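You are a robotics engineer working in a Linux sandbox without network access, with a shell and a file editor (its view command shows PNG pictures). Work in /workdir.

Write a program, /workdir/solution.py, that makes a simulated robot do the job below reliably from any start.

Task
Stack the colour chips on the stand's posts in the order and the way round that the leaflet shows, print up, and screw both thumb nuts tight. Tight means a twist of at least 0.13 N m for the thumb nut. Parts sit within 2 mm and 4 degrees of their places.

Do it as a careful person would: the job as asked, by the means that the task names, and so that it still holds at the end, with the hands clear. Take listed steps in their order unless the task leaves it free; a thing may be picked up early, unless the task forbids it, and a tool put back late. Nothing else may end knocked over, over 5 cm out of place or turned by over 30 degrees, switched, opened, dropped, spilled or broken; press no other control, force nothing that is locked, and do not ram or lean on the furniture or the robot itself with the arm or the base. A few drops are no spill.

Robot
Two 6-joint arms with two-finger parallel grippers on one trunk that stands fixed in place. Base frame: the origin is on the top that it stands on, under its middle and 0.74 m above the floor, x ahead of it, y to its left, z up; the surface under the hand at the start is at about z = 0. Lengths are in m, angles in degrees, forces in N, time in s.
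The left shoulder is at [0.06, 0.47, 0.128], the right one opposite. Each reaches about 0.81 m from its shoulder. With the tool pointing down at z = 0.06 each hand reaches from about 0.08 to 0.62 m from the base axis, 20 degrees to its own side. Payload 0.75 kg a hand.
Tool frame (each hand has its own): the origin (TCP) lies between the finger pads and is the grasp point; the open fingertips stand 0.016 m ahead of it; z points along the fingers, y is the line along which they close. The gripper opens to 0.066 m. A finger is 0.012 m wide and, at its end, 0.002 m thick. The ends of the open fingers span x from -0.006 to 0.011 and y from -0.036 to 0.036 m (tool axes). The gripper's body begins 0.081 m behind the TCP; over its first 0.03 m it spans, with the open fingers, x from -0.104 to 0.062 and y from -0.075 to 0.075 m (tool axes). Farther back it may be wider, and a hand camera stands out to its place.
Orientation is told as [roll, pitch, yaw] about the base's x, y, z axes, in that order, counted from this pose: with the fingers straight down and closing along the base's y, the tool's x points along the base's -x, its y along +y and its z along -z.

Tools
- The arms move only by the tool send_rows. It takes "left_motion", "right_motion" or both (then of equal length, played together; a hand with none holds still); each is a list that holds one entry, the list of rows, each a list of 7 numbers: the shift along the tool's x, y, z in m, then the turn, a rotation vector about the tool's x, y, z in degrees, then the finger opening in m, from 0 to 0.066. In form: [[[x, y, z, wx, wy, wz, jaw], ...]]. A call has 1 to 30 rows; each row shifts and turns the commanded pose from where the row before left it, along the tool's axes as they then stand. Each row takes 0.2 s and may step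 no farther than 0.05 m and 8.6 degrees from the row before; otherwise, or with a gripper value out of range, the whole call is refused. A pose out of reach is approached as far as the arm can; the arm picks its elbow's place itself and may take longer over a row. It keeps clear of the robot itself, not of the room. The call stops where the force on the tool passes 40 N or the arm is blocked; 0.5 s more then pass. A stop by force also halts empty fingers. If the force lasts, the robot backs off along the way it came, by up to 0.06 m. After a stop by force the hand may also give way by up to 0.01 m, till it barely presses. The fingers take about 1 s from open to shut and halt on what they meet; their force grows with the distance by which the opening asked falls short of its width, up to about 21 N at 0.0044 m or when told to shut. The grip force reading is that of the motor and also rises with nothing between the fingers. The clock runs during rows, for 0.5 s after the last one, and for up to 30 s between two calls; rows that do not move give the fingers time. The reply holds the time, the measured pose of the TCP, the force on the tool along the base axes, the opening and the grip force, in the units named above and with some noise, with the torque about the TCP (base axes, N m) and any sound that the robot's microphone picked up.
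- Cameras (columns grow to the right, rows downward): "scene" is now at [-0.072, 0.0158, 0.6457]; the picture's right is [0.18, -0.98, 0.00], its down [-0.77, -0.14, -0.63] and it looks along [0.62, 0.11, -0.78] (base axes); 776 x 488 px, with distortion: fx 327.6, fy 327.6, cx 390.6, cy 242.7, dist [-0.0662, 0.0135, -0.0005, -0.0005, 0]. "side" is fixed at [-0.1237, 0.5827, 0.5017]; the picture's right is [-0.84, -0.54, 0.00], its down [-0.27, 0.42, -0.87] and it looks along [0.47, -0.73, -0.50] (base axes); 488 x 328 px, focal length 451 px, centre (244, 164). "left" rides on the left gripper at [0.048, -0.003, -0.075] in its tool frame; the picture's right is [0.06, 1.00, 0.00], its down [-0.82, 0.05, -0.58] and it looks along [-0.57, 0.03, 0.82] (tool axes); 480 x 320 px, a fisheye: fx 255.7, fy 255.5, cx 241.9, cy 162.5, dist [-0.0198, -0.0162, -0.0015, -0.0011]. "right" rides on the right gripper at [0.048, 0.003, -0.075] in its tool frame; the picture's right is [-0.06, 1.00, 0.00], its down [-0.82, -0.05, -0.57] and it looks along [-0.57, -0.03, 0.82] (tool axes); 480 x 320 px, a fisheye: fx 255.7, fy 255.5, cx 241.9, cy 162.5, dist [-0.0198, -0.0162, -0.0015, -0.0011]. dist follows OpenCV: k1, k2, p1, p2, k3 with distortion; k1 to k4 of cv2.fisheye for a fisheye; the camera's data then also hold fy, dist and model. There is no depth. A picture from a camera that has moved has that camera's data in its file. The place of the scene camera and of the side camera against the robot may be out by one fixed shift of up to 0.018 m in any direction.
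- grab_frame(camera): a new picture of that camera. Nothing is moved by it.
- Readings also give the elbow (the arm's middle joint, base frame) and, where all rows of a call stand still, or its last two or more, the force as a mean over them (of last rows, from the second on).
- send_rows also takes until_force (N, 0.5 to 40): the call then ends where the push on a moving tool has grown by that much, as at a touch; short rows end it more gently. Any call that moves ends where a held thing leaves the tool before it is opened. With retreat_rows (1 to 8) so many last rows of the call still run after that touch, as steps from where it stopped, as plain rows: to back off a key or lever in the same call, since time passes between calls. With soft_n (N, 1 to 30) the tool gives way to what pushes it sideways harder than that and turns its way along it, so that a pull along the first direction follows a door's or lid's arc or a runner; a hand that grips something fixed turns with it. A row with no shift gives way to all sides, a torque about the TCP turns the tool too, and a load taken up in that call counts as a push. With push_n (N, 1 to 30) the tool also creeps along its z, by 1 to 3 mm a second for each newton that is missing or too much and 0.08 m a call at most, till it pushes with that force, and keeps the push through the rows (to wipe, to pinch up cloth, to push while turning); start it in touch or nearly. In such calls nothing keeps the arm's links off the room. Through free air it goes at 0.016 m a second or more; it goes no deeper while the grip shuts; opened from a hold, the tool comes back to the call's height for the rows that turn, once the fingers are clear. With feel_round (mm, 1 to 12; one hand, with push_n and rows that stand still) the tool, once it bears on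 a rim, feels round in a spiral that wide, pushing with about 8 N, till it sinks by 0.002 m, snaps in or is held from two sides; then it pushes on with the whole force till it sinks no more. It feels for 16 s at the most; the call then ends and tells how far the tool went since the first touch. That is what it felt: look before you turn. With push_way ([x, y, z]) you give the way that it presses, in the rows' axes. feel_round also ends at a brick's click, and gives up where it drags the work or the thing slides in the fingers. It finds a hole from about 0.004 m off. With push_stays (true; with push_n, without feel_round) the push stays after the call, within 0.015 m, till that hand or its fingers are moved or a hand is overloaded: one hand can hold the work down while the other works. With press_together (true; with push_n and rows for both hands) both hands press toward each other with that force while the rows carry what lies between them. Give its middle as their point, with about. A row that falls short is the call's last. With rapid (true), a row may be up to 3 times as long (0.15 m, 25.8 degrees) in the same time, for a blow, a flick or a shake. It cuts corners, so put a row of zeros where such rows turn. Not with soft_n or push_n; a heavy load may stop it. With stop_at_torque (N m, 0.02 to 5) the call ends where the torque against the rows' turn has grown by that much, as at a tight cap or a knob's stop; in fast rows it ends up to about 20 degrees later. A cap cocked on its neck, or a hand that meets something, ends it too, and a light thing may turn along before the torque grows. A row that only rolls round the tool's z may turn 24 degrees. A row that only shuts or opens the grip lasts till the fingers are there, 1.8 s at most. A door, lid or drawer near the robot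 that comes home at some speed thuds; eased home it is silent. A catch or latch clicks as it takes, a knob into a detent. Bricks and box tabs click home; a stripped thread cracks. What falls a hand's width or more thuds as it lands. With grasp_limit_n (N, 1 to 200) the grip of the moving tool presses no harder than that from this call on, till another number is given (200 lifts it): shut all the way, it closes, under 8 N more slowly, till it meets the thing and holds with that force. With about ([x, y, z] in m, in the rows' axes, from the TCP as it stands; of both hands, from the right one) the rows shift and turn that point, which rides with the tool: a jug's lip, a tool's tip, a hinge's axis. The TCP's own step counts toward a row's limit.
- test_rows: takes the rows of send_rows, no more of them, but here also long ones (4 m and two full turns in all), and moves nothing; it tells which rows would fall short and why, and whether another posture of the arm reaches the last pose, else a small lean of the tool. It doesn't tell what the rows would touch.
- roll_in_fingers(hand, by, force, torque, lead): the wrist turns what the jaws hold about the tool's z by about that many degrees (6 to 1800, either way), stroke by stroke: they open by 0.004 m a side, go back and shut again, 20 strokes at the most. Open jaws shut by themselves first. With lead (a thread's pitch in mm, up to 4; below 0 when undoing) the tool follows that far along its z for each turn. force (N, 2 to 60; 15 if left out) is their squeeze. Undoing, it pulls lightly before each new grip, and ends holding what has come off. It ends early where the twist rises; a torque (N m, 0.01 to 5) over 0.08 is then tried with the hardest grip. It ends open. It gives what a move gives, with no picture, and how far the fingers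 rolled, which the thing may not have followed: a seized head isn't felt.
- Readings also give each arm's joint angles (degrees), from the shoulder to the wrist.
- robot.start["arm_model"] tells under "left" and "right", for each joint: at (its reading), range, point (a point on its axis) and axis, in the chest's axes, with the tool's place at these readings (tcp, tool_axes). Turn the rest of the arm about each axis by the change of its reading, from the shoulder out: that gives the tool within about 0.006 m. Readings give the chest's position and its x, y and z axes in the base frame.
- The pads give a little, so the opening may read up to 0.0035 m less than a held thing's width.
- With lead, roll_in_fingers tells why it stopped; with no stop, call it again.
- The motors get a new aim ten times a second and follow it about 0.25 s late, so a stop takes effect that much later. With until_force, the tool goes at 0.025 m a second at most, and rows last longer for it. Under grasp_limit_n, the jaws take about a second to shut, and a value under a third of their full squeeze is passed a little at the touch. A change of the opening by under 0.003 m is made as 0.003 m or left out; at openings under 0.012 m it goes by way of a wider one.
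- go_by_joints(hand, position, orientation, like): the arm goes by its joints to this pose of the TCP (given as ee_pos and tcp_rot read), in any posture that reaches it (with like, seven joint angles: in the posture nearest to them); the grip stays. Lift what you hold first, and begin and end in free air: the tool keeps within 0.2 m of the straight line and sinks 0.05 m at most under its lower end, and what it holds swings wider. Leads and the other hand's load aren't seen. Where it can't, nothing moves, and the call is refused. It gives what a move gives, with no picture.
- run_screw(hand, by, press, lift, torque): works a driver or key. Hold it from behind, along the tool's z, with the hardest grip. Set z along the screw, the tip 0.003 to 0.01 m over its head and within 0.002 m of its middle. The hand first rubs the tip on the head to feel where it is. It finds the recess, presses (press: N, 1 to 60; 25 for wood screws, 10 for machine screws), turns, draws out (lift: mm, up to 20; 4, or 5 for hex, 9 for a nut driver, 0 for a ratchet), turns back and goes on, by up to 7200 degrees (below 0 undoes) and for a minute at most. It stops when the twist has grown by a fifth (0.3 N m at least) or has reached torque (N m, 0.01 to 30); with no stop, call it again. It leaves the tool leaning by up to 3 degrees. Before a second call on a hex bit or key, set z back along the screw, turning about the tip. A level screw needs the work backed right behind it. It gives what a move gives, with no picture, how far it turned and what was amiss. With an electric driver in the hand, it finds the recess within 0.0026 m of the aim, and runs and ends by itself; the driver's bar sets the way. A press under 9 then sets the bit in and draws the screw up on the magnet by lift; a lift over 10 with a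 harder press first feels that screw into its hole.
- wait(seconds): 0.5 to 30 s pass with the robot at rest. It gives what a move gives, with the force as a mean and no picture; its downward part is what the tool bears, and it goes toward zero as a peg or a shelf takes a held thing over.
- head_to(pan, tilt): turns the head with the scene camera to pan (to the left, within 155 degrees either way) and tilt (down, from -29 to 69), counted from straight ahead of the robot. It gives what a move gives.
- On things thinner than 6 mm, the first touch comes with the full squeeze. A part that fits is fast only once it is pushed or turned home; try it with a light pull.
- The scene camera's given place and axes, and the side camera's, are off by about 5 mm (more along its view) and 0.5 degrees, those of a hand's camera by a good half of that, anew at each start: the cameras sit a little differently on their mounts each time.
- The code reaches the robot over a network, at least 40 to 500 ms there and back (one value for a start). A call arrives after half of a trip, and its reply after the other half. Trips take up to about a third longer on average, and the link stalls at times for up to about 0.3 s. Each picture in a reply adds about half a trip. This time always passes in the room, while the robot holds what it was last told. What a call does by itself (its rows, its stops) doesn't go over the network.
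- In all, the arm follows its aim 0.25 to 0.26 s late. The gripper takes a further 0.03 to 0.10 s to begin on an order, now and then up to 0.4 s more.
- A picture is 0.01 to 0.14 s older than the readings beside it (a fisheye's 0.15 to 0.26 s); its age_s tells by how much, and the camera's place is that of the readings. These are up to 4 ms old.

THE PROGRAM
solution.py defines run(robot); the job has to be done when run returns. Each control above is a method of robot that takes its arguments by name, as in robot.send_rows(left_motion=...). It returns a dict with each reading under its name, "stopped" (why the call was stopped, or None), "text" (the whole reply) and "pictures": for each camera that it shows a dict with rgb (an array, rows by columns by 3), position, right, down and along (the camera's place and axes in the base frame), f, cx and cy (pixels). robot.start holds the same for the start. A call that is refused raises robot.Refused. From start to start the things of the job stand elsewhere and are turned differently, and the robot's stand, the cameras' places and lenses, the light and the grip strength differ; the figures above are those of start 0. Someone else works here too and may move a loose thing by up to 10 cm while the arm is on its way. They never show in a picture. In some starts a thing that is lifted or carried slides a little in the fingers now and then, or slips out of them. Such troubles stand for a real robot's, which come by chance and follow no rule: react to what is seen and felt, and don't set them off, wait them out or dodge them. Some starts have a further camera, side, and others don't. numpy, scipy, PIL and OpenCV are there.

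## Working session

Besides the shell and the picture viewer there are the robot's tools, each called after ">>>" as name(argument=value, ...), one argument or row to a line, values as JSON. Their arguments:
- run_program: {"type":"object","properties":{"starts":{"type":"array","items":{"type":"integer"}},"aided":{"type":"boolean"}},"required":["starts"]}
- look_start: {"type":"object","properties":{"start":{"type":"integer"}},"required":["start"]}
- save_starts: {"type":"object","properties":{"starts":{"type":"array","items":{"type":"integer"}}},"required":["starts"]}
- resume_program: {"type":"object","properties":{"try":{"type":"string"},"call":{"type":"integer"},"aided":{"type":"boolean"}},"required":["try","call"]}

Start 0 reads:
time_s: 0.0
left_ee_pos: [0.358, 0.2144, 0.2226]
left_tcp_rot: [0.6, 0.6, -0.2]
left_ft_force: [0.5, 0.2, 0.3]
left_moment: [0.01, 0.03, 0.0]
left_opening: 0.0661
left_finger_force: 0.1
left_joint angles: [40.6, 7.0, 0.0, 82.3, -0.1, 91.6, 40.4]
left_elbow: [0.1331, 0.4079, 0.419]
right_ee_pos: [0.2855, -0.0442, 0.2413]
right_tcp_rot: [-0.9, 0.5, 0.2]
right_ft_force: [0.0, -0.4, -0.8]
right_moment: [0.03, 0.0, 0.01]
right_opening: 0.0661
right_finger_force: 0.1
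right_joint angles: [62.1, 28.6, 0.0, 46.4, 0.1, 106.1, 61.9]
right_elbow: [0.152, -0.2969, 0.363]
chest position: [0.0001, 0.0003, 0.128]
chest axes: [[1.0, 0.0004, 0.0], [-0.0004, 1.0, 0.0], [0.0, 0.0, 1.0]]
head pan, tilt: [10.2, 51.2]
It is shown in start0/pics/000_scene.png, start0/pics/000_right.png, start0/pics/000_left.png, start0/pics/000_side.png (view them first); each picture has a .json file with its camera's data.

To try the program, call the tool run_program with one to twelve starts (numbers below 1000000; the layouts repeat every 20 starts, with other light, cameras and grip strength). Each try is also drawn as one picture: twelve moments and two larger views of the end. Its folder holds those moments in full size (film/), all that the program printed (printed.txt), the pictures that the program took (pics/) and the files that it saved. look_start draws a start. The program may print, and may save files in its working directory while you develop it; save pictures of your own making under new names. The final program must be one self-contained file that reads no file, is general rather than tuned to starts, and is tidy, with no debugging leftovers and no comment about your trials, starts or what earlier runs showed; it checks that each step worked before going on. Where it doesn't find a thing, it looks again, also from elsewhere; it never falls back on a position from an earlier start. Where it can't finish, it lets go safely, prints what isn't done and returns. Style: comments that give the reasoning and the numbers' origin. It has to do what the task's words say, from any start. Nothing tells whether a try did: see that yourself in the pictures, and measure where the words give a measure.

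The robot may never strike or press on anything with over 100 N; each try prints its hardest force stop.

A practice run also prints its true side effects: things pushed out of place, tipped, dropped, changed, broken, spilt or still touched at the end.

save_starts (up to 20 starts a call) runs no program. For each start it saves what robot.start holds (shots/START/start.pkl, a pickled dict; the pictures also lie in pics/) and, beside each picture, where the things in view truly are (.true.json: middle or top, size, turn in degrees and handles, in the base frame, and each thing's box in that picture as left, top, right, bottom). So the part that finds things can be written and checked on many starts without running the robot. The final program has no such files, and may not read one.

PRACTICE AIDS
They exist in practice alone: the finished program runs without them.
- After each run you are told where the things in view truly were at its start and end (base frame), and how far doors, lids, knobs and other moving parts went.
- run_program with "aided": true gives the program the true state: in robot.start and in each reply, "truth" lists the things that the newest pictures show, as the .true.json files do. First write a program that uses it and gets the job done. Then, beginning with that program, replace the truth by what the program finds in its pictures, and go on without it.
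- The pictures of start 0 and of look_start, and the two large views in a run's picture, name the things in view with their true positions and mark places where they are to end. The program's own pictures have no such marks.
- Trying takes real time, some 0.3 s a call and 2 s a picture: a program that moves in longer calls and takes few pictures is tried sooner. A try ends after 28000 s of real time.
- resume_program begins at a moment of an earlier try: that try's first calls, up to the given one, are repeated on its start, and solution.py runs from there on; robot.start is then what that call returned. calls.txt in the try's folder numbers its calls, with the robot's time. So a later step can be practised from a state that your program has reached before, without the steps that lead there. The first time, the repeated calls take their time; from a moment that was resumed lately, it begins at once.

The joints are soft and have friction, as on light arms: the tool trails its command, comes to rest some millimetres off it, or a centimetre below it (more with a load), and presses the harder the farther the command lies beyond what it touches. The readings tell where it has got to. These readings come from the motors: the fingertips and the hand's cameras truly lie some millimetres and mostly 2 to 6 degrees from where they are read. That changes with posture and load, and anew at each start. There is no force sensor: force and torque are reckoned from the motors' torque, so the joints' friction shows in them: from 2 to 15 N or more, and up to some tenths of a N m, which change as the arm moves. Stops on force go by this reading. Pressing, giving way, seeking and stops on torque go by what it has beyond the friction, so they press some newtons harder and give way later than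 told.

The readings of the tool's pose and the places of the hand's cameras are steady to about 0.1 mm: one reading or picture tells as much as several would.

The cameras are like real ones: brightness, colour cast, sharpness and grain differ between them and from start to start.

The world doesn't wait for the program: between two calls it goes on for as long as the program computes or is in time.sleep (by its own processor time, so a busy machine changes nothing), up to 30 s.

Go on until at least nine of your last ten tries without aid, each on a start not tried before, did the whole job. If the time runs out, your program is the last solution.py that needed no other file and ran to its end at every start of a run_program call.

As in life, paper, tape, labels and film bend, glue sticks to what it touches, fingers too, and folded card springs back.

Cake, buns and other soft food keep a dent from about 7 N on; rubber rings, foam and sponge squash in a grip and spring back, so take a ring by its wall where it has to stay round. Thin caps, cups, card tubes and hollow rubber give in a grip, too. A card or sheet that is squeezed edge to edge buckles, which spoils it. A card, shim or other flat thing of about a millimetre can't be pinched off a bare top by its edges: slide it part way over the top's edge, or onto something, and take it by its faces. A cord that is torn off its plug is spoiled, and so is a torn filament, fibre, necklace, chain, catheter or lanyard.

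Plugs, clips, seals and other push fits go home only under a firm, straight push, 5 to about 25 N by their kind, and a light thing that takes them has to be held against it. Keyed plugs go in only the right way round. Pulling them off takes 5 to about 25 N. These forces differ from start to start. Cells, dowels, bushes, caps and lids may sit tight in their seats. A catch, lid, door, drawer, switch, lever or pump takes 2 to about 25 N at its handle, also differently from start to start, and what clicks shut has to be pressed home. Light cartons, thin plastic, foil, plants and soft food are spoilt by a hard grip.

```bash
cd /workdir; ls -laR . | head -50; cat start0/pics/*.json; nproc; free -g; python3 -c "import cv2,scipy,numpy,sys;print(cv2.__version__,scipy.__version__,numpy.__version__,sys.version)"
```

```text
.:
total 16
drwxr-xr-x  4 agent agent 4096 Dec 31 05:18 .
drwxr-xr-x 22 root  root  4096 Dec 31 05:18 ..
drwxr-xr-x  2 agent agent 4096 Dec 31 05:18 pics
drwxr-xr-x  3 agent agent 4096 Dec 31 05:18 start0

./pics:
total 8
drwxr-xr-x 2 agent agent 4096 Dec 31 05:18 .
drwxr-xr-x 4 agent agent 4096 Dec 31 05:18 ..

./start0:
total 12
drwxr-xr-x 3 agent agent 4096 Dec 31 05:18 .
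drwxr-xr-x 4 agent agent 4096 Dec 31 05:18 ..
drwxr-xr-x 2 agent agent 4096 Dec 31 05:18 pics

./start0/pics:
total 1216
drwxr-xr-x 2 agent agent   4096 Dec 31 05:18 .
drwxr-xr-x 3 agent agent   4096 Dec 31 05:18 ..
-rw-r--r-- 1 agent agent    276 Jan  1  1970 000_left.json
-rw-r--r-- 1 agent agent 228298 Jan  1  1970 000_left.png
-rw-r--r-- 1 agent agent    274 Jan  1  1970 000_right.json
-rw-r--r-- 1 agent agent 217973 Jan  1  1970 000_right.png
-rw-r--r-- 1 agent agent    278 Jan  1  1970 000_scene.json
-rw-r--r-- 1 agent agent 493481 Jan  1  1970 000_scene.png
-rw-r--r-- 1 agent agent    197 Jan  1  1970 000_side.json
-rw-r--r-- 1 agent agent 273636 Jan  1  1970 000_side.png
{"position": [0.3109, 0.2116, 0.2988], "right": [-0.0568, 0.9983, 0.0113], "down": [0.822, 0.0403, 0.5681], "along": [0.5667, 0.0416, -0.8229], "f": 255.7, "cx": 241.9, "cy": 162.5, "fy": 255.5, "dist": [-0.0198, -0.0162, -0.0015, -0.0011], "model": "fisheye", "age_s": 0.192}{"position": [0.2385, -0.04, 0.3171], "right": [0.056, 0.9983, -0.016], "down": [0.8214, -0.037, 0.5691], "along": [0.5676, -0.045, -0.8221], "f": 255.7, "cx": 241.9, "cy": 162.5, "fy": 255.5, "dist": [-0.0198, -0.0162, -0.0015, -0.0011], "model": "fisheye", "age_s": 0.216}{"position": [-0.072, 0.0158, 0.6457], "right": [0.1775, -0.9841, 0.0], "down": [-0.7673, -0.1384, -0.6262], "along": [0.6162, 0.1111, -0.7797], "f": 327.6, "cx": 390.6, "cy": 242.7, "fy": 327.6, "dist": [-0.0662, 0.0135, -0.0005, -0.0005, 0], "model": "radial", "age_s": 0.024}{"position": [-0.1237, 0.5827, 0.5017], "right": [-0.841, -0.541, 0.0], "down": [-0.2681, 0.4168, -0.8686], "along": [0.4699, -0.7305, -0.4956], "f": 450.6, "cx": 244.0, "cy": 164.0, "age_s": 0.08}2
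               total        used        free      shared  buff/cache   available
Mem:               3           0           3           0           0           3
Swap:              0           0           0
4.12.0 1.16.1 2.3.5 3.13.15 (main, Aug  5 2026, 12:25:43) [GCC 15.3.0]
```

View /workdir/start0/pics/000_scene.png

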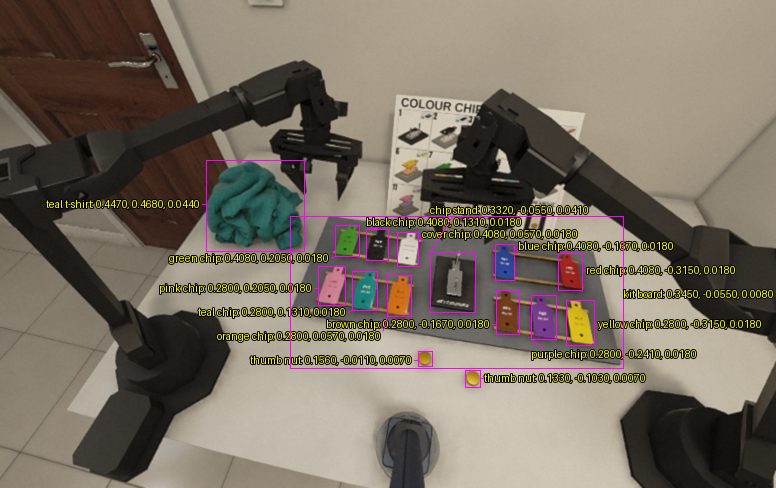

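View /workdir/start0/pics/000_right.png

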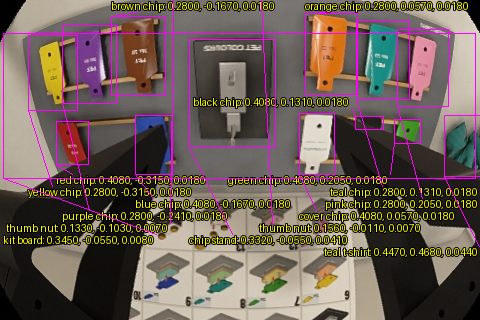

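View /workdir/start0/pics/000_left.png

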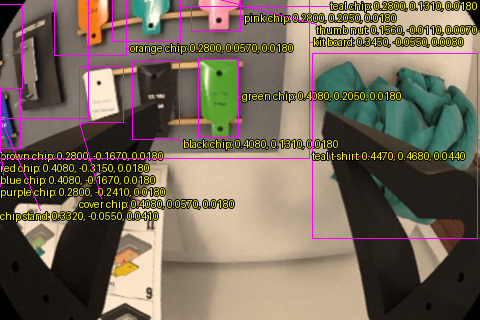

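View /workdir/start0/pics/000_side.png

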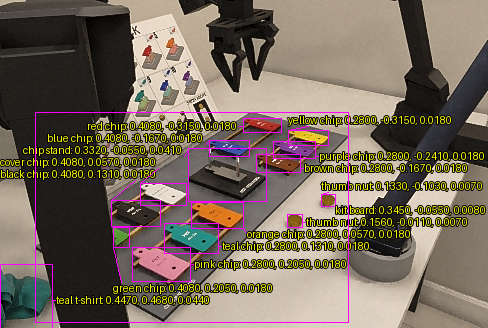

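>>> save_starts(
  starts=[0,1,2,3,4,5,6,7,8,9,10,11,12,13,14,15,16,17,18,19],
)

```text
shots/0: start.pkl, pics/000_scene.true.json, pics/000_right.true.json, pics/000_left.true.json, pics/000_side.true.json
shots/1: start.pkl, pics/000_scene.true.json, pics/000_right.true.json, pics/000_left.true.json, pics/000_side.true.json
shots/2: start.pkl, pics/000_scene.true.json, pics/000_right.true.json, pics/000_left.true.json, pics/000_side.true.json
shots/3: start.pkl, pics/000_scene.true.json, pics/000_right.true.json, pics/000_left.true.json, pics/000_side.true.json
shots/4: start.pkl, pics/000_scene.true.json, pics/000_right.true.json, pics/000_left.true.json, pics/000_side.true.json
shots/5: start.pkl, pics/000_scene.true.json, pics/000_right.true.json, pics/000_left.true.json, pics/000_side.true.json
shots/6: start.pkl, pics/000_scene.true.json, pics/000_right.true.json, pics/000_left.true.json, pics/000_side.true.json
shots/7: start.pkl, pics/000_scene.true.json, pics/000_right.true.json, pics/000_left.true.json, pics/000_side.true.json
shots/8: start.pkl, pics/000_scene.true.json, pics/000_right.true.json, pics/000_left.true.json, pics/000_side.true.json
shots/9: start.pkl, pics/000_scene.true.json, pics/000_right.true.json, pics/000_left.true.json, pics/000_side.true.json
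shots/10: start.pkl, pics/000_scene.true.json, pics/000_right.true.json, pics/000_left.true.json, pics/000_side.true.json
shots/11: start.pkl, pics/000_scene.true.json, pics/000_right.true.json, pics/000_left.true.json, pics/000_side.true.json
shots/12: start.pkl, pics/000_scene.true.json, pics/000_right.true.json, pics/000_left.true.json, pics/000_side.true.json
shots/13: start.pkl, pics/000_scene.true.json, pics/000_right.true.json, pics/000_left.true.json, pics/000_side.true.json
shots/14: start.pkl, pics/000_scene.true.json, pics/000_right.true.json, pics/000_left.true.json, pics/000_side.true.json
shots/15: start.pkl, pics/000_scene.true.json, pics/000_right.true.json, pics/000_left.true.json, pics/000_side.true.json
shots/16: start.pkl, pics/000_scene.true.json, pics/000_right.true.json, pics/000_left.true.json, pics/000_side.true.json
shots/17: start.pkl, pics/000_scene.true.json, pics/000_right.true.json, pics/000_left.true.json, pics/000_side.true.json
shots/18: start.pkl, pics/000_scene.true.json, pics/000_right.true.json, pics/000_left.true.json, pics/000_side.true.json
shots/19: start.pkl, pics/000_scene.true.json, pics/000_right.true.json, pics/000_left.true.json, pics/000_side.true.json
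```

```bash
cd /workdir; ls shots/0 shots/0/pics; cat shots/0/pics/000_scene.true.json; echo; python3 -c "
import pickle
s=pickle.load(open('shots/0/start.pkl','rb'))
for k,v in s.items():
    if k=='pictures':
        for c,p in v.items(): print(c,{a:(b if a!='rgb' else b.shape) for a,b in p.items()})
    else: print(k,repr(v))
"
```

```text
shots/0:
pics
start.pkl

shots/0/pics:
000_left.json
000_left.png
000_left.true.json
000_right.json
000_right.png
000_right.true.json
000_scene.json
000_scene.png
000_scene.true.json
000_side.json
000_side.png
000_side.true.json
{"time_s": 0.0, "things": [{"name": "black chip", "centre": [0.408, 0.131, 0.018], "size": [0.042, 0.094, 0.003], "yaw": -90.0, "tilt": 0, "foot_top_z": [0.016, 0.019], "box": [366, 229, 388, 260]}, {"name": "brown chip", "centre": [0.28, -0.167, 0.018], "size": [0.042, 0.094, 0.003], "yaw": -90.0, "tilt": 0, "foot_top_z": [0.016, 0.019], "box": [496, 290, 519, 334]}, {"name": "red chip", "centre": [0.408, -0.315, 0.018], "size": [0.042, 0.094, 0.003], "yaw": -90.0, "tilt": 0, "foot_top_z": [0.016, 0.019], "box": [558, 253, 582, 290]}, {"name": "orange chip", "centre": [0.28, 0.057, 0.018], "size": [0.042, 0.094, 0.003], "yaw": -90.0, "tilt": 0, "foot_top_z": [0.016, 0.019], "box": [387, 275, 411, 316]}, {"name": "yellow chip", "centre": [0.28, -0.315, 0.018], "size": [0.042, 0.094, 0.003], "yaw": -90.0, "tilt": 0, "foot_top_z": [0.016, 0.019], "box": [566, 300, 594, 345]}, {"name": "green chip", "centre": [0.408, 0.205, 0.018], "size": [0.042, 0.094, 0.003], "yaw": -90.0, "tilt": 0, "foot_top_z": [0.016, 0.019], "box": [335, 225, 359, 256]}, {"name": "teal chip", "centre": [0.28, 0.131, 0.018], "size": [0.042, 0.094, 0.003], "yaw": -90.0, "tilt": 0, "foot_top_z": [0.016, 0.019], "box": [352, 271, 377, 310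]}, {"name": "blue chip", "centre": [0.408, -0.167, 0.018], "size": [0.042, 0.094, 0.003], "yaw": -90.0, "tilt": 0, "foot_top_z": [0.016, 0.019], "box": [495, 244, 514, 280]}, {"name": "purple chip", "centre": [0.28, -0.241, 0.018], "size": [0.042, 0.094, 0.003], "yaw": -90.0, "tilt": 0, "foot_top_z": [0.016, 0.019], "box": [531, 295, 556, 339]}, {"name": "pink chip", "centre": [0.28, 0.205, 0.018], "size": [0.042, 0.094, 0.003], "yaw": -90.0, "tilt": 0, "foot_top_z": [0.016, 0.019], "box": [318, 266, 345, 305]}, {"name": "cover chip", "centre": [0.408, 0.057, 0.018], "size": [0.042, 0.094, 0.003], "yaw": -90.0, "tilt": 0, "foot_top_z": [0.016, 0.019], "box": [397, 232, 418, 266]}, {"name": "thumb nut", "centre": [0.156, -0.011, 0.007], "size": [0.026, 0.026, 0.014], "yaw": -42.0, "tilt": 0, "foot_top_z": [0.0, 0.014], "box": [418, 351, 432, 366]}, {"name": "thumb nut", "centre": [0.133, -0.103, 0.007], "size": [0.026, 0.026, 0.014], "yaw": -28.0, "tilt": 0, "foot_top_z": [0.0, 0.014], "box": [465, 370, 480, 387]}, {"name": "chip stand", "centre": [0.332, -0.055, 0.041], "size": [0.09, 0.13, 0.066], "yaw": -90.0, "tilt": 0, "foot_top_z": [0.008, 0.074], "box": [430, 252, 475, 312]}, {"name": "kit board", "centre": [0.345, -0.055, 0.008], "size": [0.67, 0.28, 0.016], "yaw": -90.0, "tilt": 0, "foot_top_z": [0.0, 0.016], "box": [290, 216, 623, 368]}, {"name": "teal t-shirt", "centre": [0.447, 0.468, 0.044], "corners": [[0.356, 0.539, 0.003], [0.382, 0.32, 0.007], [0.531, 0.367, 0.002], [0.51, 0.543, 0.061]], "top_z": 0.144, "own_corners": [[0.353, 0.46, 0.004], [0.457, 0.487, 0.002], [0.366, 0.339, 0.012], [0.378, 0.528, 0.001]], "lies_open": 0.12, "neck": [0.557, 0.436, 0.004], "box": [206, 160, 304, 251]}]}
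stopped None
text 'time_s: 0.0\nleft_ee_pos: [0.358, 0.2144, 0.2226]\nleft_tcp_rot: [0.6, 0.6, -0.2]\nleft_ft_force: [0.5, 0.2, 0.3]\nleft_moment: [0.01, 0.03, 0.0]\nleft_opening: 0.0661\nleft_finger_force: 0.1\nleft_joint angles: [40.6, 7.0, 0.0, 82.3, -0.1, 91.6, 40.4]\nleft_elbow: [0.1331, 0.4079, 0.419]\nright_ee_pos: [0.2855, -0.0442, 0.2413]\nright_tcp_rot: [-0.9, 0.5, 0.2]\nright_ft_force: [0.0, -0.4, -0.8]\nright_moment: [0.03, 0.0, 0.01]\nright_opening: 0.0661\nright_finger_force: 0.1\nright_joint angles: [62.1, 28.6, 0.0, 46.4, 0.1, 106.1, 61.9]\nright_elbow: [0.152, -0.2969, 0.363]\nchest position: [0.0001, 0.0003, 0.128]\nchest axes: [[1.0, 0.0004, 0.0], [-0.0004, 1.0, 0.0], [0.0, 0.0, 1.0]]\nhead pan, tilt: [10.2, 51.2]'
time_s 0.0
left_ee_pos [0.358, 0.2144, 0.2226]
left_tcp_rot [0.6, 0.6, -0.2]
left_ft_force [0.5, 0.2, 0.3]
left_moment [0.01, 0.03, 0.0]
left_opening 0.0661
left_finger_force 0.1
left_joint angles [40.6, 7.0, 0.0, 82.3, -0.1, 91.6, 40.4]
left_elbow [0.1331, 0.4079, 0.419]
right_ee_pos [0.2855, -0.0442, 0.2413]
right_tcp_rot [-0.9, 0.5, 0.2]
right_ft_force [0.0, -0.4, -0.8]
right_moment [0.03, 0.0, 0.01]
right_opening 0.0661
right_finger_force 0.1
right_joint angles [62.1, 28.6, 0.0, 46.4, 0.1, 106.1, 61.9]
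right_elbow [0.152, -0.2969, 0.363]
chest position [0.0001, 0.0003, 0.128]
chest axes [[1.0, 0.0004, 0.0], [-0.0004, 1.0, 0.0], [0.0, 0.0, 1.0]]
head pan, tilt [10.2, 51.2]
scene {'position': array([-0.072 ,  0.0158,  0.6457]), 'right': array([ 0.1775, -0.9841,  0.    ]), 'down': array([-0.7673, -0.1384, -0.6262]), 'along': array([ 0.6162,  0.1111, -0.7797]), 'f': 327.6, 'cx': 390.6, 'cy': 242.7, 'fy': 327.6, 'dist': array([-0.0662,  0.0135, -0.0005, -0.0005,  0.    ]), 'model': 'radial', 'age_s': 0.024, 'rgb': (488, 776, 3)}
right {'position': array([ 0.2385, -0.04  ,  0.3171]), 'right': array([ 0.056 ,  0.9983, -0.016 ]), 'down': array([ 0.8214, -0.037 ,  0.5691]), 'along': array([ 0.5676, -0.045 , -0.8221]), 'f': 255.7, 'cx': 241.9, 'cy': 162.5, 'fy': 255.5, 'dist': array([-0.0198, -0.0162, -0.0015, -0.0011]), 'model': 'fisheye', 'age_s': 0.216, 'rgb': (320, 480, 3)}
left {'position': array([0.3109, 0.2116, 0.2988]), 'right': array([-0.0568,  0.9983,  0.0113]), 'down': array([0.822 , 0.0403, 0.5681]), 'along': array([ 0.5667,  0.0416, -0.8229]), 'f': 255.7, 'cx': 241.9, 'cy': 162.5, 'fy': 255.5, 'dist': array([-0.0198, -0.0162, -0.0015, -0.0011]), 'model': 'fisheye', 'age_s': 0.192, 'rgb': (320, 480, 3)}
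side {'position': array([-0.1237,  0.5827,  0.5017]), 'right': array([-0.841, -0.541,  0.   ]), 'down': array([-0.2681,  0.4168, -0.8686]), 'along': array([ 0.4699, -0.7305, -0.4956]), 'f': 450.6, 'cx': 244.0, 'cy': 164.0, 'age_s': 0.08, 'rgb': (328, 488, 3)}
arm_model {'left': {'at': [40.65, 7.02, 0.0, 82.26, -0.06, 91.58, 40.41], 'range': [[-175.0, 175.0], [-104.0, 70.0], [0.0, 0.0], [2.0, 178.0], [-175.0, 175.0], [-105.0, 126.0], [-175.0, 175.0]], 'point': [[0.06, 0.47, -0.048], [0.06, 0.47, 0.0], [0.06, 0.47, 0.0], [0.1327, 0.4076, 0.2905], [0.2844, 0.2774, 0.293], [0.3603, 0.2122, 0.2943], [0.3592, 0.2133, 0.1896]], 'axis': [[0.0, 0.0, -1.0], [0.6514, 0.7587, 0.0], [0.0, 0.0, 0.0], [0.6514, 0.7587, 0.0], [-0.7587, 0.6513, -0.0126], [0.6514, 0.7588, 0.0011], [0.0106, -0.0106, 0.9999]], 'slides': [False, False, False, False, False, False, False], 'tcp': [0.3582, 0.2143, 0.0946], 'tool_axes': [[-0.9999, 0.0033, 0.0099], [0.0034, 0.9999, 0.0106], [-0.0098, 0.0106, -0.9999]]}, 'right': {'at': [62.08, 28.56, 0.0, 46.36, 0.08, 106.14, 61.86], 'range': [[-175.0, 175.0], [-104.0, 70.0], [0.0, 0.0], [2.0, 178.0], [-175.0, 175.0], [-105.0, 126.0], [-175.0, 175.0]], 'point': [[0.06, -0.47, -0.048], [0.06, -0.47, 0.0], [0.06, -0.47, 0.0], [0.1517, -0.297, 0.235], [0.2421, -0.1264, 0.2871], [0.2873, -0.0411, 0.3131], [0.2863, -0.0427, 0.2083]], 'axis': [[0.0, 0.0, 1.0], [-0.8836, 0.4683, 0.0], [0.0, 0.0, 0.0], [-0.8836, 0.4683, 0.0], [0.4521, 0.8532, 0.26], [-0.8838, 0.468, 0.0013], [-0.0099, -0.0159, -0.9998]], 'slides': [False, False, False, False, False, False, False], 'tcp': [0.2854, -0.0443, 0.1133], 'tool_axes': [[-1.0, -0.0033, 0.0091], [-0.0034, 0.9999, -0.0158], [-0.0091, -0.0159, -0.9998]]}}
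```

```bash
cd /workdir; mkdir -p v; python3 -c "
import cv2,numpy as np
for k in range(0,20,4):
    ims=[cv2.imread(f'shots/{i}/pics/000_scene.png') for i in range(k,k+4)]
    print([i.shape for i in ims])
    ims=[cv2.resize(i,(776,488)) for i in ims]
    cv2.imwrite(f'v/sc{k}.png',np.vstack([np.hstack(ims[:2]),np.hstack(ims[2:])]))
"
```

```text
[(488, 776, 3), (488, 776, 3), (488, 776, 3), (488, 776, 3)]
[(488, 776, 3), (488, 776, 3), (488, 776, 3), (488, 776, 3)]
[(488, 776, 3), (488, 776, 3), (488, 776, 3), (488, 776, 3)]
[(488, 776, 3), (488, 776, 3), (488, 776, 3), (488, 776, 3)]
[(488, 776, 3), (488, 776, 3), (488, 776, 3), (488, 776, 3)]
```

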